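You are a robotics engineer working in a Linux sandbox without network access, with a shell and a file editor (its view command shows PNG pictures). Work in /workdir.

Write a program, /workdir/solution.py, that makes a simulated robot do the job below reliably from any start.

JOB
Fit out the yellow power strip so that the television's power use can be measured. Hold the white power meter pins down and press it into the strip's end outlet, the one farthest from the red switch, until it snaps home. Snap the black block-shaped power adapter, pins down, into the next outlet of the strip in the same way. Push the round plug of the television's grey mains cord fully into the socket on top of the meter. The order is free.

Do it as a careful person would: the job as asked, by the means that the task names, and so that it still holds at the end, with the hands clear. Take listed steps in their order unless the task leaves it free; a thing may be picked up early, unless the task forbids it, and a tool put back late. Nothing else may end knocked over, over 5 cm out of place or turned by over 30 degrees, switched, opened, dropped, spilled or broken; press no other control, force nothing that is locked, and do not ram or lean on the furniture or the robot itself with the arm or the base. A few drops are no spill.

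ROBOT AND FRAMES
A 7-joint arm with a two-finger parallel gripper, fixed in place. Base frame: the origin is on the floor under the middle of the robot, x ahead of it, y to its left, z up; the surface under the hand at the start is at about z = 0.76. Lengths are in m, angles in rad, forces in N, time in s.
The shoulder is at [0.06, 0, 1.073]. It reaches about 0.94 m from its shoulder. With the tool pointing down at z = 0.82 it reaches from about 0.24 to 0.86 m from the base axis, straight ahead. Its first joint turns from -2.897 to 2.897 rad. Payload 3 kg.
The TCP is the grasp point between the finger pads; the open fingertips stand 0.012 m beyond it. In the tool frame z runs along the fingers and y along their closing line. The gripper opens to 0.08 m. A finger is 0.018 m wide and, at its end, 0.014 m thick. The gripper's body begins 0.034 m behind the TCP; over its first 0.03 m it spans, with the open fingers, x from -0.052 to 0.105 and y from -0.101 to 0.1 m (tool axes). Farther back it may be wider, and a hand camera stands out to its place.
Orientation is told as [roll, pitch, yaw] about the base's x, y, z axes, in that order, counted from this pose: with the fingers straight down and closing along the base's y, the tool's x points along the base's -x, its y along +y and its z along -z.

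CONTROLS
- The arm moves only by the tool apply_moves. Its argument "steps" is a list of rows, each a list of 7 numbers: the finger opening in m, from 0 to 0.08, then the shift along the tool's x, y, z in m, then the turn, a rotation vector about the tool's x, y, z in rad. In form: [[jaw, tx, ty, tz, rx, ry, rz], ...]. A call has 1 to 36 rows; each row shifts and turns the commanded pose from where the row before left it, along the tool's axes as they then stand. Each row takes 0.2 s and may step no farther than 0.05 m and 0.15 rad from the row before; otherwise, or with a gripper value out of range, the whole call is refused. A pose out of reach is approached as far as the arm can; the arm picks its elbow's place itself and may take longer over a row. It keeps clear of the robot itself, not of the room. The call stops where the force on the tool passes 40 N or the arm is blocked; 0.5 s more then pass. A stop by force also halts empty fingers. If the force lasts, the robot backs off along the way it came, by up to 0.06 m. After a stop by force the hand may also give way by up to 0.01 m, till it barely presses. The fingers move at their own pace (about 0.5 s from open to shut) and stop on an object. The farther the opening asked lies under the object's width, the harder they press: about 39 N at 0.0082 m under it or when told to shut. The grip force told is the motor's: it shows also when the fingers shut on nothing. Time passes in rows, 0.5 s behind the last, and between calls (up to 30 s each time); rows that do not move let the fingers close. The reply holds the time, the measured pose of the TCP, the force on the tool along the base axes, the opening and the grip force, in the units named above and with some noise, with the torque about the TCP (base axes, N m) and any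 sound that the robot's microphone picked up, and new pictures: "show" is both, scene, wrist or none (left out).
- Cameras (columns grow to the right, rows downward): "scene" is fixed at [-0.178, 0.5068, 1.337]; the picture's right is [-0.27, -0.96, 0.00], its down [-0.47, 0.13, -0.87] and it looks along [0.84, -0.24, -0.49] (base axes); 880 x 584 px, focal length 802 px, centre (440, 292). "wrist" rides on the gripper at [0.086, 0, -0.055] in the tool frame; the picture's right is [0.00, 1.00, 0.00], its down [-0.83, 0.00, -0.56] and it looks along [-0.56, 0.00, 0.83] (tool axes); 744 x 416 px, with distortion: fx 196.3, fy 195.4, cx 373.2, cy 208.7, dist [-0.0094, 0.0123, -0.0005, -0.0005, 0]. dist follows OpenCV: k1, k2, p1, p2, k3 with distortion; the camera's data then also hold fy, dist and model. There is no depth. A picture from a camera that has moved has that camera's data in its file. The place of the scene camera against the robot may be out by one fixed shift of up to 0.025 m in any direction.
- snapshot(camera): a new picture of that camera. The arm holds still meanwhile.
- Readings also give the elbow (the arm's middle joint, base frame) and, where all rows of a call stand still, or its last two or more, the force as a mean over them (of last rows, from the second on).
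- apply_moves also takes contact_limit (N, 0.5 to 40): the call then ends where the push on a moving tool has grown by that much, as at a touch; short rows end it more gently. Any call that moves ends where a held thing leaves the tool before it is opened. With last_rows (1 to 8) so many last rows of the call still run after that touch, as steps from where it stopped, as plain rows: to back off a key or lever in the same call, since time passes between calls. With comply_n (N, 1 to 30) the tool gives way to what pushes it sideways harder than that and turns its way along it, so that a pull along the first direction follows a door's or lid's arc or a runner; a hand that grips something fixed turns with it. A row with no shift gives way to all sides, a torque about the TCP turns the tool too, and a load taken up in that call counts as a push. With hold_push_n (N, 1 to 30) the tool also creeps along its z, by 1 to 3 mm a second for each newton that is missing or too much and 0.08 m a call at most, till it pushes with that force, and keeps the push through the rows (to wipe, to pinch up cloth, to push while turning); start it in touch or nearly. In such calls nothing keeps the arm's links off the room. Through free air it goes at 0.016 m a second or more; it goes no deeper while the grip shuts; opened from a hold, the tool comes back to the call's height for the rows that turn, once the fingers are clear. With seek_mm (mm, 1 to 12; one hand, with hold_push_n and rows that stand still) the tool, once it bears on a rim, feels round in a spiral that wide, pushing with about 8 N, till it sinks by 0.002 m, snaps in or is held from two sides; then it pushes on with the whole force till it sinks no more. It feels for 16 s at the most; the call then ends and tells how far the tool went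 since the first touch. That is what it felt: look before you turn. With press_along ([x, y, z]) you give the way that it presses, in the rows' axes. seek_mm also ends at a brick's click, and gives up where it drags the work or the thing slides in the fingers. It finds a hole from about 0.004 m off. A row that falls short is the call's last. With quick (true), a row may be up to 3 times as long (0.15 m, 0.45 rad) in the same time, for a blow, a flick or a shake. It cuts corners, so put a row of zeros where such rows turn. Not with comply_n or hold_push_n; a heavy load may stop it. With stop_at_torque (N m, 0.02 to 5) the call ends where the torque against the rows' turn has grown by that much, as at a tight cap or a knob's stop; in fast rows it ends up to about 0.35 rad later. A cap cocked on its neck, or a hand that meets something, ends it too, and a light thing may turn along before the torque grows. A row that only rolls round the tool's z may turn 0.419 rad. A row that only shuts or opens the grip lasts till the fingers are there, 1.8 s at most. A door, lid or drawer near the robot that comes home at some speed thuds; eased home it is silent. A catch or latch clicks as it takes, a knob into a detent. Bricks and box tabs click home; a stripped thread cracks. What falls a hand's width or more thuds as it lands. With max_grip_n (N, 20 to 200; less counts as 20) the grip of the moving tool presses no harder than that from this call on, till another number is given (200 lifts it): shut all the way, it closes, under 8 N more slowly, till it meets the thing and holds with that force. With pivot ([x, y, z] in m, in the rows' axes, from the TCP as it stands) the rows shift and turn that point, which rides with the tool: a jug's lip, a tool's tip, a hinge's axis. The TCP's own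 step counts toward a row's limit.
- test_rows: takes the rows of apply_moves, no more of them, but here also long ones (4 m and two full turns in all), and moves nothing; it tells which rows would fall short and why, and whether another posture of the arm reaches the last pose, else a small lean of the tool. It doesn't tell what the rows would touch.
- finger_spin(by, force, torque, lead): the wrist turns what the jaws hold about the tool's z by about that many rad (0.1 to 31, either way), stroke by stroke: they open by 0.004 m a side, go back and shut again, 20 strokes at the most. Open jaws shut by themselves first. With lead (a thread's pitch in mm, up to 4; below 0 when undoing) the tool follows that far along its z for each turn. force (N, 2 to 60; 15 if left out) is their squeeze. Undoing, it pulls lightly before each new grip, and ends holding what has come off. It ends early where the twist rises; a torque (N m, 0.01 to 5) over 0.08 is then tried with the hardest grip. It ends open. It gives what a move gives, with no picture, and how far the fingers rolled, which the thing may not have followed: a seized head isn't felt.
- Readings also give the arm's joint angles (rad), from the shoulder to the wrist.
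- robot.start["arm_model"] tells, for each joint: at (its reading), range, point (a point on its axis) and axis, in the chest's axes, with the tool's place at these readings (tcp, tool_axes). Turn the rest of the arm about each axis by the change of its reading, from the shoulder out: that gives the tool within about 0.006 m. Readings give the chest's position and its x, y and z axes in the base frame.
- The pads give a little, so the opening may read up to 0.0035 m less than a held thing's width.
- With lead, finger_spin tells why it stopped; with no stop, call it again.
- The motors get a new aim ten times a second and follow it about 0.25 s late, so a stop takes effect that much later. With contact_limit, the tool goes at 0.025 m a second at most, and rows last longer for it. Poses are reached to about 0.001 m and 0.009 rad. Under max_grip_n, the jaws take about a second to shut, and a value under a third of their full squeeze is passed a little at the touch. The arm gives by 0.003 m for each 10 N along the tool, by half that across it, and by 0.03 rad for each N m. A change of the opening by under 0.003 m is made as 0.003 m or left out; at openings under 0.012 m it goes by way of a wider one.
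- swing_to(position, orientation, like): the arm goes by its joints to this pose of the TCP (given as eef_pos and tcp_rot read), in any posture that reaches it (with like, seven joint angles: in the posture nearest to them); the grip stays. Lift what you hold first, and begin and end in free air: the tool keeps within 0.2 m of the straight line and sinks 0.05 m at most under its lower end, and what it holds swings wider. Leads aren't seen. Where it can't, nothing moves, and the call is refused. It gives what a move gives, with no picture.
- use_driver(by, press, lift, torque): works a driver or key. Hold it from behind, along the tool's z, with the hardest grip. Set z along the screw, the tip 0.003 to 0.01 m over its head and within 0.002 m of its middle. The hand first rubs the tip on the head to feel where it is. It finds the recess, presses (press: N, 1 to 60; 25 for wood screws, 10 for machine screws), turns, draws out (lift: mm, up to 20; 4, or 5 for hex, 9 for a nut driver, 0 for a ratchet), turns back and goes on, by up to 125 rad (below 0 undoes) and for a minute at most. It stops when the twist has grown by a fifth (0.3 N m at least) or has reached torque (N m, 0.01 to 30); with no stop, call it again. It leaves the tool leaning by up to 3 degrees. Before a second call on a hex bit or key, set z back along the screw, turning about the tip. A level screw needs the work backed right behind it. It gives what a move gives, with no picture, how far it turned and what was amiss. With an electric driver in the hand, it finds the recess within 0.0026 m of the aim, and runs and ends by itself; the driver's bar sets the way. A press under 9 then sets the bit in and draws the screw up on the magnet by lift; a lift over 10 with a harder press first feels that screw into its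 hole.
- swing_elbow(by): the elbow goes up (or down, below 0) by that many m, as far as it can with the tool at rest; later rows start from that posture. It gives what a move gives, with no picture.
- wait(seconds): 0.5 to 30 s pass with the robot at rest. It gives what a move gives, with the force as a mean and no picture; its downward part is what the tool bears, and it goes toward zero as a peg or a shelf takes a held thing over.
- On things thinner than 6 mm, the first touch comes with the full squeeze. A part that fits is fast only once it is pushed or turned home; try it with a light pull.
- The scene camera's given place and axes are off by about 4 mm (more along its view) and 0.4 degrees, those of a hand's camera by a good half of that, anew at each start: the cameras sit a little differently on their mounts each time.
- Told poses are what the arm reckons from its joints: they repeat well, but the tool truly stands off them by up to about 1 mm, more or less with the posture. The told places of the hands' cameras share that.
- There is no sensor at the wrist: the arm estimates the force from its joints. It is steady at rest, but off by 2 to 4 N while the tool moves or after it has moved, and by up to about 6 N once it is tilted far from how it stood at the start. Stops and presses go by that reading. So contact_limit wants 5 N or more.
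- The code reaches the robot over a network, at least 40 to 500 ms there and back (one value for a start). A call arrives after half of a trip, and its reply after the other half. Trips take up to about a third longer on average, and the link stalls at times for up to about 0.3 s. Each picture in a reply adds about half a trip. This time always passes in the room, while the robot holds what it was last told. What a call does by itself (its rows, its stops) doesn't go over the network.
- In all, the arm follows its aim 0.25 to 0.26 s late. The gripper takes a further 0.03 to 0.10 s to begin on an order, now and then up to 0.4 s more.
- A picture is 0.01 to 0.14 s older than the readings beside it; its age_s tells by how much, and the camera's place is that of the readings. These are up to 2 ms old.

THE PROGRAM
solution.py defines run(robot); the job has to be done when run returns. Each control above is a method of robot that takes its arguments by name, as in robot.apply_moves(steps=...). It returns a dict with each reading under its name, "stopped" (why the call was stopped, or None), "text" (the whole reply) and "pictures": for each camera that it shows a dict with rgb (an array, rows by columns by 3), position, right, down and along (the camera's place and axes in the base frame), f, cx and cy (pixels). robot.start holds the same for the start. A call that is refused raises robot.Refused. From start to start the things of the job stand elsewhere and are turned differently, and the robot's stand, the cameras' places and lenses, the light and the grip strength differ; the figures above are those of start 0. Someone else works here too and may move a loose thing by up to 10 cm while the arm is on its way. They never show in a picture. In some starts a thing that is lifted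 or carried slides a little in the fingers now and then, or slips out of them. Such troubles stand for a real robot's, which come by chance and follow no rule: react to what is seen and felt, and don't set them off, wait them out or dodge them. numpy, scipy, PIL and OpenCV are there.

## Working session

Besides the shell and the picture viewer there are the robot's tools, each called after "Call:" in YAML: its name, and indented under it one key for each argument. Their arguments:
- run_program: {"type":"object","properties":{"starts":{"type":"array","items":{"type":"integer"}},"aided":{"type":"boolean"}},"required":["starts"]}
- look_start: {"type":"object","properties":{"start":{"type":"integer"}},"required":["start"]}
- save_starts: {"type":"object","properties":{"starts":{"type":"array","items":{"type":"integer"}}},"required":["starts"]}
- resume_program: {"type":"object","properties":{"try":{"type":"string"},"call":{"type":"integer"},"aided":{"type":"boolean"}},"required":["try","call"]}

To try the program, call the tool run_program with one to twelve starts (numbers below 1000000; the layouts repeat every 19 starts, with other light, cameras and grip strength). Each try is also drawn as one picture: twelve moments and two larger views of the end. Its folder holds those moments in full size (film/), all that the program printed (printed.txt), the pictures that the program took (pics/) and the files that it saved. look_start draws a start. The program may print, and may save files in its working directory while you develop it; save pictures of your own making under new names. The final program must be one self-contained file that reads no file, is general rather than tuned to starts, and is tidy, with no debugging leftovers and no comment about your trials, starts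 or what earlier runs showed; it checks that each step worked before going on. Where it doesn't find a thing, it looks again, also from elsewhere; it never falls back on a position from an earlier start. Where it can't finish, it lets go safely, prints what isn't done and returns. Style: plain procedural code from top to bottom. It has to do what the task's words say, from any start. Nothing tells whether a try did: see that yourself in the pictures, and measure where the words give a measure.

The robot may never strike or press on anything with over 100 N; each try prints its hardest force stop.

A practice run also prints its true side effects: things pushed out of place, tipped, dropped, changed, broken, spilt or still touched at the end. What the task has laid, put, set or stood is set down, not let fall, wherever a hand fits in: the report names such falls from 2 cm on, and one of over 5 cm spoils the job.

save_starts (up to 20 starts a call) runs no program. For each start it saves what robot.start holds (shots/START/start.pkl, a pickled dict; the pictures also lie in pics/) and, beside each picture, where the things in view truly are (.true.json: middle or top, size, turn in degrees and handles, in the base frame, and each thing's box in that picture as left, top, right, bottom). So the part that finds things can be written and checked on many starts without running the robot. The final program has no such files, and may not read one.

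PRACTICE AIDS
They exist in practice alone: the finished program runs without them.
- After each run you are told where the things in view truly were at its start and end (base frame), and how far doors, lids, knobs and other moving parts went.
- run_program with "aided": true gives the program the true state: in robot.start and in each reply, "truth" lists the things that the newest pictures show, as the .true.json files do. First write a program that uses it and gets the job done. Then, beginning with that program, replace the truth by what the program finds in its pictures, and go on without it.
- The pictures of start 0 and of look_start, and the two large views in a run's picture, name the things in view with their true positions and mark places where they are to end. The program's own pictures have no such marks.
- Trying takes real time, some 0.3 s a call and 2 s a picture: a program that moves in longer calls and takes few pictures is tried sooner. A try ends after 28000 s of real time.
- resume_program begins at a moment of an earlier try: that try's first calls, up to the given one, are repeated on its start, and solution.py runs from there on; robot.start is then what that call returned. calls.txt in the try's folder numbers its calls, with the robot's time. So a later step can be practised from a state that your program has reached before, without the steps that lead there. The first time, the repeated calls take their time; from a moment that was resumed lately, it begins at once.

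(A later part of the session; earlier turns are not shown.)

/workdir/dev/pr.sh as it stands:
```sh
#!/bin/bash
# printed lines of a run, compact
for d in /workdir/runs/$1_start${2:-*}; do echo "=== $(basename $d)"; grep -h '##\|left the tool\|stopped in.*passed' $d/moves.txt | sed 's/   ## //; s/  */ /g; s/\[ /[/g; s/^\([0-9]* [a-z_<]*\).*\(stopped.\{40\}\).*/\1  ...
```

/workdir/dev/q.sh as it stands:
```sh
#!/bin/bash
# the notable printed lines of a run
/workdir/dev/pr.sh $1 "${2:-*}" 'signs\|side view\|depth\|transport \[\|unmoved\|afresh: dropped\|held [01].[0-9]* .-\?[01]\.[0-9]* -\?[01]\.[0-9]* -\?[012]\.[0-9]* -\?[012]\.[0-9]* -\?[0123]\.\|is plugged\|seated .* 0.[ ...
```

Call:
run_program:
  starts: [9,10,13,16,17,4]
  aided: true

```text
start 9: the program ran to its end; ended at 538 s after 323 calls; force stops 1, the hardest at 41 N; side effects: none; picture: runs/025_start9/film.png
truly, at the start (base frame, m): second board outlet middle [0.528, 0.535, 0.794], turned -33.0 degrees; right board outlet middle [0.636, 0.465, 0.794], turned -33.0 degrees; television plug middle [0.664, 0.383, 0.793], turned -105.0 degrees; meter outlet middle [0.462, 0.301, 0.82], turned -52.0 degrees; light pen plug middle [0.767, 0.132, 0.767], turned 45.0 degrees
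truly, at the end (base frame, m): television plug middle [0.641, 0.462, 0.857], turned -33.0 degrees; meter outlet middle [0.64, 0.461, 0.838], turned -33.0 degrees; meter reset key middle [0.614, 0.501, 0.84], slid to -0.0 (shut 0.0, open 0.001); meter mode key middle [0.594, 0.514, 0.84], slid to -0.0 (shut 0.0, open 0.001); power meter middle [0.609, 0.481, 0.809], turned -33.0 degrees; power adapter middle [0.528, 0.529, 0.811], turned -33.0 degrees; gamepad plug middle [0.791, 0.486, 0.791], turned -91.0 degrees; power board middle [0.516, 0.542, 0.777], turned -33.0 degrees; gamepad cord middle [0.808, 0.559, 0.767]; console power switch middle [0.898, 0.399, 0.832], slid to 0.012 (shut 0.0, open 0.012); game cartridge middle [0.936, 0.438, 0.828], turned -91.0 degrees; phono plug middle [0.754, 0.7, 0.765], turned -37.0 degrees; sixteen-bit game console middle [0.926, 0.438, 0.794], turned -91.0 degrees; adapter cord middle [0.82, 0.666, 0.771]; power board switch middle [0.385, 0.626, 0.796], turned to 12.0 degrees (shut -12.0, open 12.0); phono plug middle [0.767, 0.715, 0.765], turned -27.0 degrees
truly, parts that move: meter reset key slides from 0 (shut) to 1 (open) mm: -0 at the start, -0 to -0 on the way, -0 at the end; meter mode key slides from 0 (shut) to 1 (open) mm: -0 at the start, -0 to -0 on the way, -0 at the end; console reset button slides from 0 (shut) to 3 (open) mm: -0 at the start, -0 to -0 on the way, -0 at the end; console power switch slides from 0 (shut) to 12 (open) mm: 12 at the start, 12 to 12 on the way, 12 at the end; power board switch turns from -12 (shut) to 12 (open) degrees: 12 at the start, 12 to 12 on the way, 12 at the end; universal remote mute key slides from 0 (shut) to 1 (open) mm: -0 at the start, -0 to -0 on the way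, -0 at the end; universal remote louder key slides from 0 (shut) to 1 (open) mm: -0 at the start, -0 to -0 on the way, -0 at the end; universal remote right key slides from 0 (shut) to 1 (open) mm: -0 at the start, -0 to -0 on the way, -0 at the end

start 10: the program ran to its end; ended at 472 s after 233 calls; force stops 0; side effects: none; picture: runs/025_start10/film.png
truly, at the start (base frame, m): second board outlet middle [0.458, 0.535, 0.794], turned -33.0 degrees; right board outlet middle [0.565, 0.465, 0.794], turned -33.0 degrees; television plug middle [0.474, 0.344, 0.793], turned -153.0 degrees; meter outlet middle [0.396, 0.302, 0.82], turned -50.0 degrees; power adapter middle [0.344, 0.471, 0.791], turned -45.0 degrees; meter mode key middle [0.369, 0.364, 0.804], slid to -0.0 (shut 0.0, open 0.001); dust brush middle [-0.071, 0.707, 0.778], turned -31.0 degrees; meter reset key middle [0.384, 0.346, 0.81], slid to -0.0 (shut 0.0, open 0.001); power board switch middle [0.312, 0.628, 0.796], turned to 12.0 degrees (shut -12.0, open 12.0); power meter middle [0.378, 0.323, 0.782], turned -50.0 degrees
truly, at the end (base frame, m): television plug middle [0.504, 0.394, 0.774], turned 110.0 degrees; meter outlet middle [0.572, 0.47, 0.838], turned -31.0 degrees; power meter middle [0.541, 0.489, 0.809], turned -31.0 degrees; meter reset key middle [0.545, 0.509, 0.84], slid to -0.0 (shut 0.0, open 0.001); meter mode key middle [0.525, 0.521, 0.84], slid to -0.0 (shut 0.0, open 0.001); power adapter middle [0.459, 0.535, 0.811], turned -31.0 degrees; power board middle [0.446, 0.547, 0.777], turned -31.0 degrees; gamepad plug middle [0.72, 0.486, 0.791], turned -91.0 degrees; gamepad cord middle [0.737, 0.559, 0.767]; console reset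 button middle [0.826, 0.367, 0.831], slid to -0.0 (shut 0.0, open 0.003); light pen plug middle [0.696, 0.132, 0.767], turned 45.0 degrees; phono plug middle [0.814, 0.277, 0.765], turned 164.0 degrees; sixteen-bit game console middle [0.856, 0.438, 0.794], turned -91.0 degrees; game cartridge middle [0.866, 0.438, 0.828], turned -91.0 degrees; adapter cord middle [0.749, 0.667, 0.771]; coiled av lead middle [0.409, 0.773, 0.806], turned -53.0 degrees
truly, parts that move: meter mode key slides from 0 (shut) to 1 (open) mm: -0 at the start, -0 to -0 on the way, -0 at the end; meter reset key slides from 0 (shut) to 1 (open) mm: -0 at the start, -0 to -0 on the way, -0 at the end; power board switch turns from -12 (shut) to 12 (open) degrees: 12 at the start, 12 to 12 on the way, 12 at the end; universal remote louder key slides from 0 (shut) to 1 (open) mm: -0 at the start, -0 to -0 on the way, -0 at the end; universal remote mute key slides from 0 (shut) to 1 (open) mm: -0 at the start, -0 to -0 on the way, -0 at the end; universal remote right key slides from 0 (shut) to 1 (open) mm: -0 at the start, -0 to -0 on the way, -0 at the end; console power switch slides from 0 (shut) to 12 (open) mm: 12 at the start, 12 to 12 on the way, 12 at the end; console reset button slides from 0 (shut) to 3 (open) mm: -0 at the start, -0 to -0 on the way, -0 at the end
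CRASH  in advance
    turn_over(thing, pose, socket)
    ~~~~~~~~~^^^^^^^^^^^^^^^^^^^^^
  File "solution.py", line 1048, in turn_over
    for steps_left, axis, angles in thing.stages:
                                    ^^^^^^^^^^^^
AttributeError: 'types.SimpleNamespace' object has no attribute 'stages'

start 13: the program ran to its end; ended at 426 s after 264 calls; force stops 0; side effects: none; picture: runs/025_start13/film.png
truly, at the start (base frame, m): second board outlet middle [0.493, 0.57, 0.794], turned -33.0 degrees; right board outlet middle [0.6, 0.5, 0.794], turned -33.0 degrees; television plug middle [0.533, 0.294, 0.786], turned 165.0 degrees; meter outlet middle [0.427, 0.337, 0.82], turned -52.0 degrees; meter reset key middle [0.416, 0.382, 0.81], slid to -0.0 (shut 0.0, open 0.001); power meter middle [0.409, 0.359, 0.782], turned -52.0 degrees; meter mode key middle [0.402, 0.4, 0.804], slid to -0.0 (shut 0.0, open 0.001); power adapter middle [0.379, 0.506, 0.791], turned -45.0 degrees; power board middle [0.478, 0.579, 0.777], turned -33.0 degrees; light pen plug middle [0.732, 0.168, 0.767], turned 45.0 degrees
truly, at the end (base frame, m): television plug middle [0.604, 0.499, 0.857], turned -33.0 degrees; meter outlet middle [0.603, 0.498, 0.838], turned -33.0 degrees; meter reset key middle [0.578, 0.538, 0.84], slid to -0.0 (shut 0.0, open 0.001); meter mode key middle [0.557, 0.551, 0.84], slid to -0.0 (shut 0.0, open 0.001); power meter middle [0.572, 0.518, 0.809], turned -33.0 degrees; power adapter middle [0.491, 0.567, 0.811], turned -33.0 degrees; gamepad plug middle [0.756, 0.521, 0.791], turned -91.0 degrees; power board middle [0.479, 0.579, 0.777], turned -33.0 degrees; gamepad cord middle [0.772, 0.595, 0.767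]; game cartridge middle [0.901, 0.474, 0.828], turned -91.0 degrees; phono plug middle [0.718, 0.736, 0.765], turned -37.0 degrees; adapter cord middle [0.785, 0.702, 0.771]; sixteen-bit game console middle [0.891, 0.474, 0.794], turned -91.0 degrees; phono plug middle [0.731, 0.75, 0.765], turned -27.0 degrees; phono plug middle [0.849, 0.312, 0.765], turned 164.0 degrees; universal remote right key middle [0.767, 0.786, 0.779], slid to -0.0 (shut 0.0, open 0.001)
truly, parts that move: meter reset key slides from 0 (shut) to 1 (open) mm: -0 at the start, -0 to -0 on the way, -0 at the end; meter mode key slides from 0 (shut) to 1 (open) mm: -0 at the start, -0 to -0 on the way, -0 at the end; power board switch turns from -12 (shut) to 12 (open) degrees: 12 at the start, 12 to 12 on the way, 12 at the end; console power switch slides from 0 (shut) to 12 (open) mm: 12 at the start, 12 to 12 on the way, 12 at the end; console reset button slides from 0 (shut) to 3 (open) mm: -0 at the start, -0 to -0 on the way, -0 at the end; universal remote mute key slides from 0 (shut) to 1 (open) mm: -0 at the start, -0 to -0 on the way, -0 at the end; universal remote louder key slides from 0 (shut) to 1 (open) mm: -0 at the start, -0 to -0 on the way, -0 at the end; universal remote right key slides from 0 (shut) to 1 (open) mm: -0 at the start, -0 to -0 on the way, -0 at the end

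start 16: the program ran to its end; ended at 564 s after 317 calls; force stops 0; side effects: none; picture: runs/025_start16/film.png
truly, at the start (base frame, m): second board outlet middle [0.493, 0.499, 0.794], turned -33.0 degrees; right board outlet middle [0.6, 0.43, 0.794], turned -33.0 degrees; television plug middle [0.508, 0.326, 0.793], turned -162.0 degrees; meter outlet middle [0.435, 0.272, 0.82], turned -49.0 degrees; power adapter middle [0.379, 0.436, 0.791], turned -45.0 degrees; meter mode key middle [0.407, 0.334, 0.804], slid to -0.0 (shut 0.0, open 0.001); power board switch middle [0.347, 0.593, 0.796], turned to 12.0 degrees (shut -12.0, open 12.0); meter reset key middle [0.423, 0.316, 0.81], slid to -0.0 (shut 0.0, open 0.001); power meter middle [0.417, 0.293, 0.782], turned -49.0 degrees
truly, at the end (base frame, m): television plug middle [0.579, 0.378, 0.784], turned 176.0 degrees; meter outlet middle [0.601, 0.424, 0.838], turned -33.0 degrees; power meter middle [0.571, 0.444, 0.809], turned -33.0 degrees; meter mode key middle [0.555, 0.476, 0.84], slid to -0.0 (shut 0.0, open 0.001); gamepad plug middle [0.756, 0.451, 0.791], turned -91.0 degrees; power adapter middle [0.491, 0.494, 0.811], turned -34.0 degrees; power board middle [0.478, 0.506, 0.777], turned -34.0 degrees; gamepad cord middle [0.772, 0.524, 0.767]; sixteen-bit game console middle [0.891, 0.403, 0.794], turned -91.0 degrees; television mains cord middle [0.86, 0.146, 0.783]; adapter cord middle [0.785, 0.631, 0.771]; phono plug middle [0.718, 0.665, 0.765], turned -37.0 degrees; phono plug middle [0.731, 0.679, 0.765], turned -27.0 degrees; power board switch middle [0.348, 0.592, 0.796], turned to 12.0 degrees (shut -12.0, open 12.0); universal remote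 source key middle [0.855, 0.667, 0.779], slid to -0.0 (shut 0.0, open 0.001); universal remote mute key middle [0.737, 0.735, 0.779], slid to -0.0 (shut 0.0, open 0.001)
truly, parts that move: meter mode key slides from 0 (shut) to 1 (open) mm: -0 at the start, -0 to -0 on the way, -0 at the end; power board switch turns from -12 (shut) to 12 (open) degrees: 12 at the start, 12 to 12 on the way, 12 at the end; meter reset key slides from 0 (shut) to 1 (open) mm: -0 at the start, -0 to -0 on the way, -0 at the end; console power switch slides from 0 (shut) to 12 (open) mm: 12 at the start, 12 to 12 on the way, 12 at the end; console reset button slides from 0 (shut) to 3 (open) mm: -0 at the start, -0 to -0 on the way, -0 at the end; universal remote source key slides from 0 (shut) to 1 (open) mm: -0 at the start, -0 to -0 on the way, -0 at the end; universal remote mute key slides from 0 (shut) to 1 (open) mm: -0 at the start, -0 to -0 on the way, -0 at the end
CRASH  in advance
    turn_over(thing, pose, socket)
    ~~~~~~~~~^^^^^^^^^^^^^^^^^^^^^
  File "solution.py", line 1048, in turn_over
    for steps_left, axis, angles in thing.stages:
                                    ^^^^^^^^^^^^
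AttributeError: 'types.SimpleNamespace' object has no attribute 'stages'

start 17: the program ran to its end; ended at 794 s after 386 calls; force stops 0; side effects: none; picture: runs/025_start17/film.png
truly, at the start (base frame, m): second board outlet middle [0.493, 0.499, 0.794], turned -33.0 degrees; right board outlet middle [0.6, 0.429, 0.794], turned -33.0 degrees; television plug middle [0.508, 0.087, 0.789], turned -91.0 degrees; meter outlet middle [0.427, 0.266, 0.82], turned -52.0 degrees; power adapter middle [0.379, 0.436, 0.791], turned -45.0 degrees; power board switch middle [0.348, 0.593, 0.796], turned to 12.0 degrees (shut -12.0, open 12.0); meter mode key middle [0.402, 0.329, 0.804], slid to -0.0 (shut 0.0, open 0.001); meter reset key middle [0.416, 0.311, 0.81], slid to -0.0 (shut 0.0, open 0.001); power board middle [0.479, 0.508, 0.777], turned -33.0 degrees; power meter middle [0.409, 0.288, 0.782], turned -52.0 degrees; coiled av lead middle [0.444, 0.737, 0.806], turned -53.0 degrees
truly, at the end (base frame, m): television plug middle [0.604, 0.428, 0.858], turned -32.0 degrees; meter outlet middle [0.603, 0.427, 0.838], turned -32.0 degrees; meter reset key middle [0.577, 0.467, 0.84], slid to -0.0 (shut 0.0, open 0.001); meter mode key middle [0.557, 0.48, 0.84], slid to -0.0 (shut 0.0, open 0.001); power meter middle [0.572, 0.447, 0.809], turned -32.0 degrees; power adapter middle [0.492, 0.496, 0.81], turned -33.0 degrees; gamepad plug middle [0.752, 0.448, 0.791], turned -90.0 degrees; adapter cord middle [0.692, 0.558, 0.792]; power board middle [0.479, 0.508, 0.777], turned -33.0 degrees; gamepad cord middle [0.77, 0.502, 0.767]; universal remote mute key middle [0.721, 0.607, 0.779], slid to -0.0 (shut 0.0, open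 0.001); phono plug middle [0.697, 0.633, 0.784], turned -44.0 degrees; universal remote louder key middle [0.741, 0.608, 0.779], slid to -0.0 (shut 0.0, open 0.001); console power switch middle [0.86, 0.364, 0.832], slid to 0.012 (shut 0.0, open 0.012); universal remote menu key middle [0.717, 0.633, 0.779], slid to -0.0 (shut 0.0, open 0.001); universal remote down key middle [0.739, 0.623, 0.779], slid to -0.0 (shut 0.0, open 0.001)
truly, parts that move: power board switch turns from -12 (shut) to 12 (open) degrees: 12 at the start, 12 to 12 on the way, 12 at the end; meter mode key slides from 0 (shut) to 1 (open) mm: -0 at the start, -0 to -0 on the way, -0 at the end; meter reset key slides from 0 (shut) to 1 (open) mm: -0 at the start, -0 to -0 on the way, -0 at the end; console power switch slides from 0 (shut) to 12 (open) mm: 12 at the start, 12 to 12 on the way, 12 at the end; console reset button slides from 0 (shut) to 3 (open) mm: -0 at the start, -0 to -0 on the way, -0 at the end; universal remote menu key slides from 0 (shut) to 1 (open) mm: -0 at the start, -0 to -0 on the way, -0 at the end; universal remote mute key slides from 0 (shut) to 1 (open) mm: -0 at the start, -0 to -0 on the way, -0 at the end; universal remote louder key slides from 0 (shut) to 1 (open) mm: -0 at the start, -0 to -0 on the way, -0 at the end

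start 4: the program ran to its end; ended at 452 s after 236 calls; force stops 0; side effects: none; picture: runs/025_start4/film.png
truly, at the start (base frame, m): second board outlet middle [0.564, 0.57, 0.794], turned -33.0 degrees; right board outlet middle [0.671, 0.5, 0.794], turned -33.0 degrees; television plug middle [0.636, 0.24, 0.784], turned -172.0 degrees; meter outlet middle [0.498, 0.336, 0.82], turned -52.0 degrees; meter reset key middle [0.487, 0.381, 0.81], slid to -0.0 (shut 0.0, open 0.001); meter mode key middle [0.473, 0.4, 0.804], slid to -0.0 (shut 0.0, open 0.001); power meter middle [0.48, 0.359, 0.782], turned -52.0 degrees; power adapter middle [0.45, 0.506, 0.791], turned -45.0 degrees; power board middle [0.549, 0.579, 0.777], turned -33.0 degrees; power board switch middle [0.418, 0.664, 0.796], turned to 12.0 degrees (shut -12.0, open 12.0)
truly, at the end (base frame, m): television plug middle [0.675, 0.496, 0.857], turned -33.0 degrees; meter outlet middle [0.675, 0.496, 0.838], turned -33.0 degrees; meter reset key middle [0.65, 0.536, 0.84], slid to -0.0 (shut 0.0, open 0.001); meter mode key middle [0.63, 0.549, 0.84], slid to -0.0 (shut 0.0, open 0.001); power meter middle [0.645, 0.516, 0.809], turned -33.0 degrees; power adapter middle [0.563, 0.565, 0.811], turned -33.0 degrees; gamepad plug middle [0.826, 0.521, 0.791], turned -91.0 degrees; power board middle [0.551, 0.577, 0.777], turned -33.0 degrees; gamepad cord middle [0.843, 0.595, 0.767]; console power switch middle [0.933, 0.434, 0.832], slid to 0.012 (shut 0.0, open 0.012); game cartridge middle [0.972, 0.474, 0.828], turned -91.0 degrees; phono plug middle [0.789, 0.736, 0.765], turned -37.0 degrees; sixteen-bit game console middle [0.962, 0.474, 0.794],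 turned -91.0 degrees; adapter cord middle [0.856, 0.702, 0.771]; phono plug middle [0.802, 0.75, 0.765], turned -27.0 degrees; phono plug middle [0.92, 0.312, 0.765], turned 164.0 degrees
truly, parts that move: meter reset key slides from 0 (shut) to 1 (open) mm: -0 at the start, -0 to -0 on the way, -0 at the end; meter mode key slides from 0 (shut) to 1 (open) mm: -0 at the start, -0 to -0 on the way, -0 at the end; power board switch turns from -12 (shut) to 12 (open) degrees: 12 at the start, 12 to 12 on the way, 12 at the end; console power switch slides from 0 (shut) to 12 (open) mm: 12 at the start, 12 to 12 on the way, 12 at the end; console reset button slides from 0 (shut) to 3 (open) mm: -0 at the start, -0 to -0 on the way, -0 at the end; universal remote mute key slides from 0 (shut) to 1 (open) mm: -0 at the start, -0 to -0 on the way, -0 at the end; universal remote louder key slides from 0 (shut) to 1 (open) mm: -0 at the start, -0 to -0 on the way, -0 at the end; television remote power key slides from 0 (shut) to 1 (open) mm: -0 at the start, -0 to -0 on the way, -0 at the end
```

```bash
cd /workdir; dev/q.sh 025
```

```text
=== 025_start10
inspect adapter 0.86 [0.343 0.471 0.799] 0 -0.0
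inspect power meter 0.98 [0.376 0.325 0.793] 165 -0.002
take power meter yaw 130.0 lean 15 theta 0 crowd 5
socket 2 [-0.7 10. 0. 0. 0. 2.4]
inspect television plug 0.82 [0.512 0.374 0.777] 107 -0.001
twist 0.49 6.0 5.89 yaw 123
Starting afresh: the plug's pins cannot be made out.
inspect television plug 0.4 [0.451 0.52 0.834] 69 0.053
inspect television plug 0.82 [0.497 0.391 0.777] 107 -0.001
twist 0.7 6.49 5.59 yaw 109
 truth plug: dyaw -1 tilt 107/107 d [-1. 1. 1.]
Traceback (most recent call last):
=== 025_start13
inspect adapter 0.85 [0.378 0.506 0.799] 1 -0.0
inspect power meter 0.98 [0.408 0.361 0.793] 165 -0.002
held 0.98 [3. 0.4 -13.6 -0. -5.3 -0.1]
inspect television plug 0.88 [0.538 0.296 0.783] 57 0.001
twist 0.67 11.68 6.27 yaw 167
 truth plug: dyaw 2 tilt 56/57 d [-0. 1. -0.]
take television plug yaw -161.0 lean 57 theta 0 crowd 1
seek [-0.3 1.4 16.6 0. 0.1 1. ] 
=== 025_start16
inspect adapter 0.83 [0.379 0.436 0.799] 1 -0.0
inspect power meter 0.95 [0.416 0.295 0.792] 15 -0.003
take power meter yaw 131.0 lean 15 theta 0 crowd 13
Starting afresh: the hand met something on its way to the power meter.
inspect power meter 0.88 [0.438 0.305 0.795] 41 -0.002
tip up 41 False
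inspect power meter 0.98 [0.412 0.298 0.792] 165 -0.003
take power meter yaw 118.0 lean 3 theta 18 crowd 49
held 0.9 [1.2 -0.2 -4.2 -0.1 -8.2 0. ]
seek [5.4 -6.8 12.9 -0.2 -0.3 0.4] 
seek [-2.1 -1.9 12.5 0.9 -0.1 -1.4] 
Starting afresh: the pins of the power meter do not find the slots.
held 0.66 [-0.1 0. 5.2 0.2 9.6 -0.3]
inspect power meter 1.0 [0.413 0.297 0.792] 15 -0.003
take power meter yaw 118.0 lean 3 theta 18 crowd 5
held 0.85 [1.6 0.1 -4.7 0.1 -9.4 -0.2]
inspect television plug 0.78 [0.583 0.377 0.78 ] 56 -0.002
twist 0.7 7.9 6.02 yaw 178
 truth plug: dyaw 2 tilt 55/57 d [-0. 1. 0.]
Traceback (most recent call last):
=== 025_start17
inspect adapter 0.86 [0.378 0.435 0.799] 1 -0.0
45 transport<approach<insert<advance<plug_in stopped in row 4: the held thing left the tool;
Starting afresh: the adapter is not between the fingers.
inspect adapter 0.27 [0.449 0.48 0.853] 55 0.055
inspect adapter 0.4 [0.508 0.795 0.826] 39 0.025
inspect adapter 0.35 [0.56 0.775 0.78 ] 14 -0.021
inspect adapter 0.39 [0.524 0.634 0.791] 19 -0.01
inspect adapter 0.36 [0.436 0.682 0.807] 20 0.006
Starting afresh: a place is out of reach.
inspect adapter 0.24 [0.478 0.504 0.819] 90 0.023
inspect adapter 0.72 [0.431 0.67 0.831] 90 0.038
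turn over 627 90 -> 0 [0.377 0.465 0.771] lean 45
take adapter yaw 8.0 lean 45 theta 45 crowd 29
held 0.8 [0.6 -0.9 -0.1 0.3 15.7 0.1]
inspect adapter 0.89 [0.353 0.453 0.797] 33 -0.001
take adapter yaw 140.0 lean 33 theta 0 crowd 6
inspect power meter 0.97 [0.408 0.289 0.793] 165 -0.002
inspect television plug 0.88 [0.511 0.091 0.784] 42 -0.001
twist 0.67 8.28 5.93 yaw -88
 truth plug: dyaw 3 tilt 42/43 d [-0. -0. 1.]
take television plug yaw -118.0 lean 24 theta 20 crowd 29
press 32 3.1 [-2.9, 2.7, 6.5]
press 35 snap 2.8 [-4.7, -0.1, 8.8]
=== 025_start4
inspect adapter 0.85 [0.451 0.507 0.799] 1 -0.001
inspect power meter 0.94 [0.48 0.36 0.792] 15 -0.002
inspect television plug 0.89 [0.641 0.245 0.781] 63 0.0
twist 0.62 10.0 6.33 yaw -173
 truth plug: dyaw -3 tilt 62/63 d [1. -0. 0.]
take television plug yaw 47.0 lean 18 theta 45 crowd 0
held 0.85 [0. 0. -0. -0.9 4.1 -0.8]
 truth plug: dyaw 4 tilt 56/61 d [-0. -0. 1.]
held 0.9 [0.2 0.1 0.4 0.4 -5. 0.1]
 truth plug: dyaw 1 tilt 37/37 d [1. -0. -0.]
socket unseen
seek [2.9 0.5 4.6 -0.3 0.8 -3.6] 
=== 025_start9
inspect adapter 0.86 [0.414 0.471 0.798] 0 -0.0
inspect power meter 1.0 [0.443 0.325 0.792] 165 -0.002
inspect television plug 0.87 [0.664 0.383 0.786] 1 0.0
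177 move<look_low<find_twist<g<advance stopped in row 1: the force on the tool passed 
Starting afresh: the hand met something on its way down.
inspect television plug 0.87 [0.664 0.384 0.786] 1 0.0
twist 0.56 0.84 0.79 yaw 121
Starting afresh: the plug's pins cannot be made out.
inspect television plug 0.5 [0.824 0.36 0.794] 19 0.006
inspect television plug 0.9 [0.675 0.4 0.786] 12 -0.002
twist 0.69 6.98 5.19 yaw -115
 truth plug: dyaw 0 tilt 10/9 d [-0. 0. -1.]
take television plug yaw 106.0 lean 9 theta 0 crowd 0
```

```bash
cd /workdir; ls; wc -l src/*; cat src/a_head.py src/b_geom.py src/b_things.py src/c_arm.py
```

```text
dev
pics
runs
shots
solution.py
src
start0
v
   17 src/a_head.py
   76 src/b_geom.py
   57 src/b_things.py
  148 src/c_arm.py
  213 src/d_see.py
  207 src/e_find.py
  352 src/f_grasp.py
   73 src/f_plug.py
   73 src/g_insert.py
   97 src/h_main.py
 1313 total
"""Plug the adapter and the power meter into the strip, and the television into the meter.

Poses are 4x4 matrices, lengths are in metres and angles in degrees unless a name says otherwise.
The frame of each of the three things lies in its face, amid its pins, with the pins along -z;
a socket's frame lies in its plate. A thing is home when its frame meets its socket's.
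"""
from collections import deque
from itertools import islice, product
from types import SimpleNamespace

import cv2
import numpy as np
from numpy.linalg import inv, norm
from scipy.ndimage import maximum_filter1d
from scipy.optimize import least_squares
from scipy.spatial.transform import Rotation

# ---------------------------------------------------------------- geometry

def frame(position=(0, 0, 0), axes=np.eye(3)):
    pose = np.eye(4)
    pose[:3, :3], pose[:3, 3] = axes, position
    return pose


def shift(x=0.0, y=0.0, z=0.0):
    return frame((x, y, z))


def turn(axis, degrees):
    return frame(axes=Rotation.from_euler(axis, degrees, degrees=True).as_matrix())


def nudge(step):
    """The pose of a shift followed by a rotation vector."""
    return frame(step[:3], cv2.Rodrigues(np.asarray(step[3:], float))[0])


def step_between(a, b):
    """The shift and rotation vector, in the axes of a, that lead from a to b."""
    change = inv(a) @ b
    return np.r_[change[:3, 3], Rotation.from_matrix(change[:3, :3]).as_rotvec()]


def gap(a, b):
    """The distance and the angle between two poses."""
    step = step_between(a, b)
    return norm(step[:3]), np.degrees(norm(step[3:]))


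def place(pose, points):
    return np.asarray(points) @ pose[:3, :3].T + pose[:3, 3]


def heading(vector):
    return np.degrees(np.arctan2(vector[1], vector[0]))


def level(vector):
    """The level unit vector with the same heading."""
    return turn("z", heading(vector))[:3, 0]


def tilt_of(pose):
    """The angle between a pose's z axis and the vertical."""
    return np.degrees(np.arccos(np.clip(pose[2, 2], -1, 1)))


def wrap(degrees):
    return (degrees + 180) % 360 - 180


def block(low, high, radius=0.0):
    """Points whose hull is a box with rounded edges."""
    low, high = np.array(low) + radius, np.array(high) - radius
    octant = np.array([(i, j, 3 - i - j) for i in range(4) for j in range(4 - i)], float)
    octant *= radius / norm(octant, axis=1, keepdims=True)
    signs = [np.array([x, y, z]) for x in (-1, 1) for y in (-1, 1) for z in (-1, 1)]
    return np.unique(np.vstack([np.where(s > 0, high, low) + s * octant for s in signs]), axis=0)


def lattice(low, high, grain=0.01):
    """Points that fill a box."""
    ticks = [np.linspace(a, b, int((b - a) / grain) + 2) for a, b in zip(low, high)]
    return np.stack(np.meshgrid(*ticks), -1).reshape(-1, 3)


def lathe(profile):
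    """Points of a body turned about z, from (radius, height) pairs."""
    angles = np.radians(np.arange(0, 360, 12))
    return np.array([(r * np.cos(a), r * np.sin(a), z) for r, z in profile for a in angles])


# ---------------------------------------------------------------- shapes

PINS = np.array([(-0.007, 0.0054, 0), (0.007, 0.0054, 0), (0, -0.0086, 0)])
PIN_LENGTH = 0.016
BLADES = [block(pin - (0.0009, 0.003, 0.0155), pin + (0.0009, 0.003, 0)) for pin in PINS]
PLATE_HEIGHT = 0.035
CEILING = 0.13  # no loose thing on the table is taller
END_OUTLET, NEXT_OUTLET, LAST_OUTLET = np.eye(4), shift(x=-0.1282), shift(x=-0.2514)
METER_SOCKET = shift(0.0018, -0.0003, 0.044)
SOCKETS = [END_OUTLET, NEXT_OUTLET, LAST_OUTLET, END_OUTLET @ METER_SOCKET]
NECK = (0, 0, 0.042)
METER_KEYS = np.array([(-0.077, 0.011, 0.04), (-0.031, 0.027, 0.049)])
CORD_STUB = block((-0.0205, 0.032, 0.037), (-0.0165, 0.041, 0.041))

# seat: where it belongs, in the strip's frame; parts: convex pieces of the shape;
# channel and sign: the colour step at its edge (0: either way);
# mark, girth, anchor: the patch by which it is spotted, the patch's radius and where that lies;
# rests: the attitudes in which it may lie, each tried at every yaw_step;
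# stages: how it may be set down after a tumble, as (steps left to stand on its pins, axis, angles).
STRIP = SimpleNamespace(
    name="power strip", channel="yellow", sign=1,
    parts=[block((-0.325, -0.031, -0.035), (0.035, 0.031, -0.001), 0.006)], feet=[],
    mark=lambda view: view.red > 0.15, girth=(0.006, 0.02), anchor=(-0.301, 0, 0),
    rests=[np.eye(4)], yaw_step=10)
ADAPTER = SimpleNamespace(
    name="adapter", seat=NEXT_OUTLET, channel="bright", sign=-1,
    parts=[block((-0.0233, -0.0341, 0.0007), (0.0233, 0.0289, 0.0453), 0.0035)], feet=BLADES,
    mark=lambda view: (view.bright < 0.45) | (view.bright < 0.75) & (view.pale > 0.35 * view.bright),
    girth=(0.014, 0.042), anchor=(0, -0.002, 0.023),
    rests=[np.eye(4), turn("x", 90), turn("y", 90), turn("x", 35), turn("y", 35)], yaw_step=36,
    stages=[(0, "x", [0]), (0.5, "x", [37, -37]), (0.6, "y", [45, -45]), (1, "x", [90]), (1, "y", [90, -90])])
METER = SimpleNamespace(
    name="power meter", seat=END_OUTLET, channel="pale", sign=1,
    parts=[block((-0.0968, -0.03, 0.004), (0.0287, 0.03, 0.0428), 0.0042)], feet=BLADES,
    mark=lambda view: view.pale > 0.6, girth=(0.014, 0.045), anchor=(-0.034, 0, 0.023),
    rests=[turn("y", -14), turn("x", 90), turn("x", 180), turn("x", 35), turn("y", 90)], yaw_step=36,
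    stages=[(0, "y", [-14]), (0.1, "y", [10]), (0.6, "x", [50, -50]), (1, "y", [90, -90]), (2, "x", [90, -90])])
PLUG = SimpleNamespace(
    name="television plug", seat=END_OUTLET @ METER_SOCKET, channel="pale", sign=0,
    parts=[lathe([(0.0178, 0), (0.0183, 0.003), (0.0179, 0.008), (0.0165, 0.013), (0.0137, 0.018), (0.0095, 0.023)]),
           lathe([(0.0095, 0.023), (0.0067, 0.03)]), lathe([(0.0067, 0.03), (0.0056, 0.05)])], feet=BLADES,
    mark=lambda view: view.pale > 0.28, girth=(0.012, 0.026), anchor=(0, 0, 0.01),
    rests=[turn("y", 10), turn("y", 45), turn("y", 80)], yaw_step=45)
THINGS = (ADAPTER, METER, PLUG)

# The hand, in the tool's frame; the finger is drawn with its pad at y = 0.
FINGER = [block((-0.009, 0, -0.01), (0.009, 0.014, 0.012)),
          np.vstack([block((-0.009, 0.008, 0), (0.009, 0.015, 0.001)),
                     block((-0.012, 0.008, -0.036), (0.012, 0.03, -0.035))])]
BODY = np.vstack([lattice((-0.02, -0.1, -0.05), (0.02, 0.1, -0.034), 0.012),
                  lattice((-0.032, -0.1, -0.09), (0.032, 0.1, -0.05), 0.015),
                  lattice((-0.052, -0.03, -0.09), (-0.03, 0.03, -0.038)),
                  place(shift(0.086, 0, -0.055) @ turn("y", -34), lattice((-0.02, -0.02, -0.038), (0.02, 0.02, 0.002)))])
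PALM_EDGE = (0.02, 0, -0.036)
LINE_OF_SIGHT = lattice((0.025, -0.008, -0.03), (0.06, 0.008, 0.005))


# ---------------------------------------------------------------- the arm

state = SimpleNamespace()
OPEN, SHUT = 0.08, 0.0
DOWN = turn("y", 180)
CAMERA = np.array([0.086, 0.0, -0.055])


class Trouble(Exception):
    """A step did not work; the words say why."""


def tool_at(position, yaw, lean=0.0):
    """A tool pose with level jaws; a lean above zero lowers the camera's side."""
    return frame(position) @ turn("z", yaw) @ turn("y", -lean) @ DOWN


def tool_of(reply):
    return frame(reply["eef_pos"], Rotation.from_euler("xyz", reply["tcp_rot"]).as_matrix()) @ DOWN


def hand():
    return tool_of(state.reply)


def lean_and_yaw(tool):
    """A tool's attitude as a yaw, followed by a rotation vector about a level axis."""
    axis = np.cross([0, 0, -1], tool[:3, 2])
    lean = axis / np.sinc(np.arccos(np.clip(-tool[2, 2], -1, 1)) / np.pi)
    return lean, heading((nudge(np.r_[0, 0, 0, -lean]) @ tool @ DOWN)[:3, 0])


def arm_pose(joints):
    """The tool's pose and Jacobian at these joint angles."""
    model, pose, axes, points = state.model, frame(state.chest), [], []
    for angle, at, axis, point in zip(joints, model["at"], model["axis"], model["point"]):
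        axes.append(pose[:3, :3] @ axis)
        points.append(place(pose, point))
        swing = cv2.Rodrigues(np.array(axis) * (angle - at))[0]
        pose = pose @ frame(point - swing @ point, swing)
    pose = pose @ frame(model["tcp"], np.transpose(model["tool_axes"]))
    return pose, np.vstack([np.cross(axes, pose[:3, 3] - points).T, np.transpose(axes)])


def posture(goal, margin=0.06):
    """Joint angles that reach this tool pose with the elbow up, or None."""
    low, high = np.transpose(state.model["range"]) + [[margin], [-margin]]
    azimuth = heading(goal[:3, 3] - state.model["point"][0])
    middle = np.degrees(low[6] + high[6]) / 2
    roll = middle + wrap(azimuth - lean_and_yaw(goal)[1] - middle)
    joints = np.clip([np.radians(azimuth), 0.5, 0, 1.6, 0, 1.0, np.radians(roll)], low, high)
    weight = np.array([1, 1, 1, 0.3, 0.3, 0.3])
    freedom = np.array([1, 1, 0.1, 1, 1, 1, 1])
    for _ in range(25):
        pose, jacobian = arm_pose(joints)
        error = weight * np.r_[goal[:3, 3] - pose[:3, 3], cv2.Rodrigues(goal[:3, :3] @ pose[:3, :3].T)[0].ravel()]
        if norm(error) < 5e-4:
            return joints
        jacobian = jacobian * weight[:, None] * freedom
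        change = freedom * (jacobian.T @ np.linalg.solve(jacobian @ jacobian.T + 4e-4 * np.eye(6), error))
        joints = np.clip(joints + change * min(1, 0.5 / abs(change).max()), low, high)
    return None


def way_between(start, goal, stride=0.045, twist=0.13):
    """Evenly spaced tool poses from near the hand to the goal, turning the way that the wrist allows."""
    (lean0, yaw0), (lean1, yaw1) = lean_and_yaw(start), lean_and_yaw(goal)
    spin, now = wrap(yaw1 - yaw0), state.reply["joint angles"]
    then = posture(goal, margin=0) if abs(spin) > 20 else None
    if then is not None:
        roll = np.degrees(then[6] - now[6] + then[4] * np.cos(then[5]) - now[4] * np.cos(now[5]))
        allowed = heading(goal[:3, 3]) - heading(start[:3, 3]) - roll
        spin = allowed + wrap(spin - allowed)
    line = goal[:3, 3] - start[:3, 3]
    count = int(max(norm(line) / stride, np.hypot(np.radians(spin), norm(lean1 - lean0)) / twist)) + 1
    return [nudge(np.r_[start[:3, 3] + line * t, lean0 + (lean1 - lean0) * t]) @ turn("z", yaw0 + spin * t) @ DOWN
            for t in np.linspace(0, 1, count + 1)]


def send(steps, **options):
    """Run steps of the tool with the present jaw setting; tell whether all of them ran."""
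    for first in range(0, len(steps), 36):
        rows = [[state.jaw, *map(float, step)] for step in steps[first:first + 36]]
        state.reply = state.robot.apply_moves(steps=rows, **options)
        state.sounds += str(state.reply.get("heard", ""))
        if state.reply["stopped"]:
            return False
    return True


def rest(rows, **options):
    return send(np.zeros((rows, 6)), **options)


def set_jaw(opening):
    state.jaw = opening
    rest(4)


def move(goal, stride=0.045, twist=0.13, within=0.004, **options):
    """Go straight to a tool pose; tell whether the hand got there."""
    for _ in range(3):
        way = way_between(hand(), goal, stride, twist)
        if not send([step_between(a, b) for a, b in zip(way, way[1:])], **options):
            return False
        distance, angle = gap(hand(), goal)
        if distance < within and angle < 1.0:
            return True
    return distance < 2 * within + 0.002 and angle < 3.0


def raised(pose, height):
    """The pose, lifted to this height above the table if it is lower."""
    return shift(z=max(0, state.table + height - pose[2, 3])) @ pose


def drawn_in(tool):
    """The tool pose, drawn toward the robot until it is in reach."""
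    inward = -level(tool[:3, 3])
    for back in np.arange(0, 0.3, 0.02):
        if posture(frame(back * inward) @ tool) is not None:
            return frame(back * inward) @ tool
    raise Trouble("a place is out of reach")


def travel(goal):
    """Take the empty hand to a tool pose, well above the things on the table."""
    over = drawn_in(raised(goal, state.headroom))
    if hand()[2, 3] < state.table + state.headroom - 0.01:
        move(drawn_in(raised(hand(), state.headroom)), within=0.01)
    orientation = Rotation.from_matrix((over @ DOWN)[:3, :3]).as_euler("xyz")
    try:
        state.reply = state.robot.swing_to(position=over[:3, 3].tolist(), orientation=orientation.tolist(),
                                           like=posture(over).tolist())
    except state.robot.Refused:
        move(over)
    if gap(hand(), goal)[0] > 0.004 and not move(goal):
        raise Trouble("the hand was stopped on its way")


def begin(robot):
    state.robot, state.reply, state.jaw, state.sounds = robot, robot.start, OPEN, ""
    state.model, state.chest = robot.start["arm_model"], robot.start["chest position"]
    state.table, state.headroom, state.mount = 0.76, 0.2, np.eye(4)
    state.places, state.views, state.load, state.calibrated = {}, deque(maxlen=12), None, False
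    state.home, state.blocked, state.tipped = [], [], False
```

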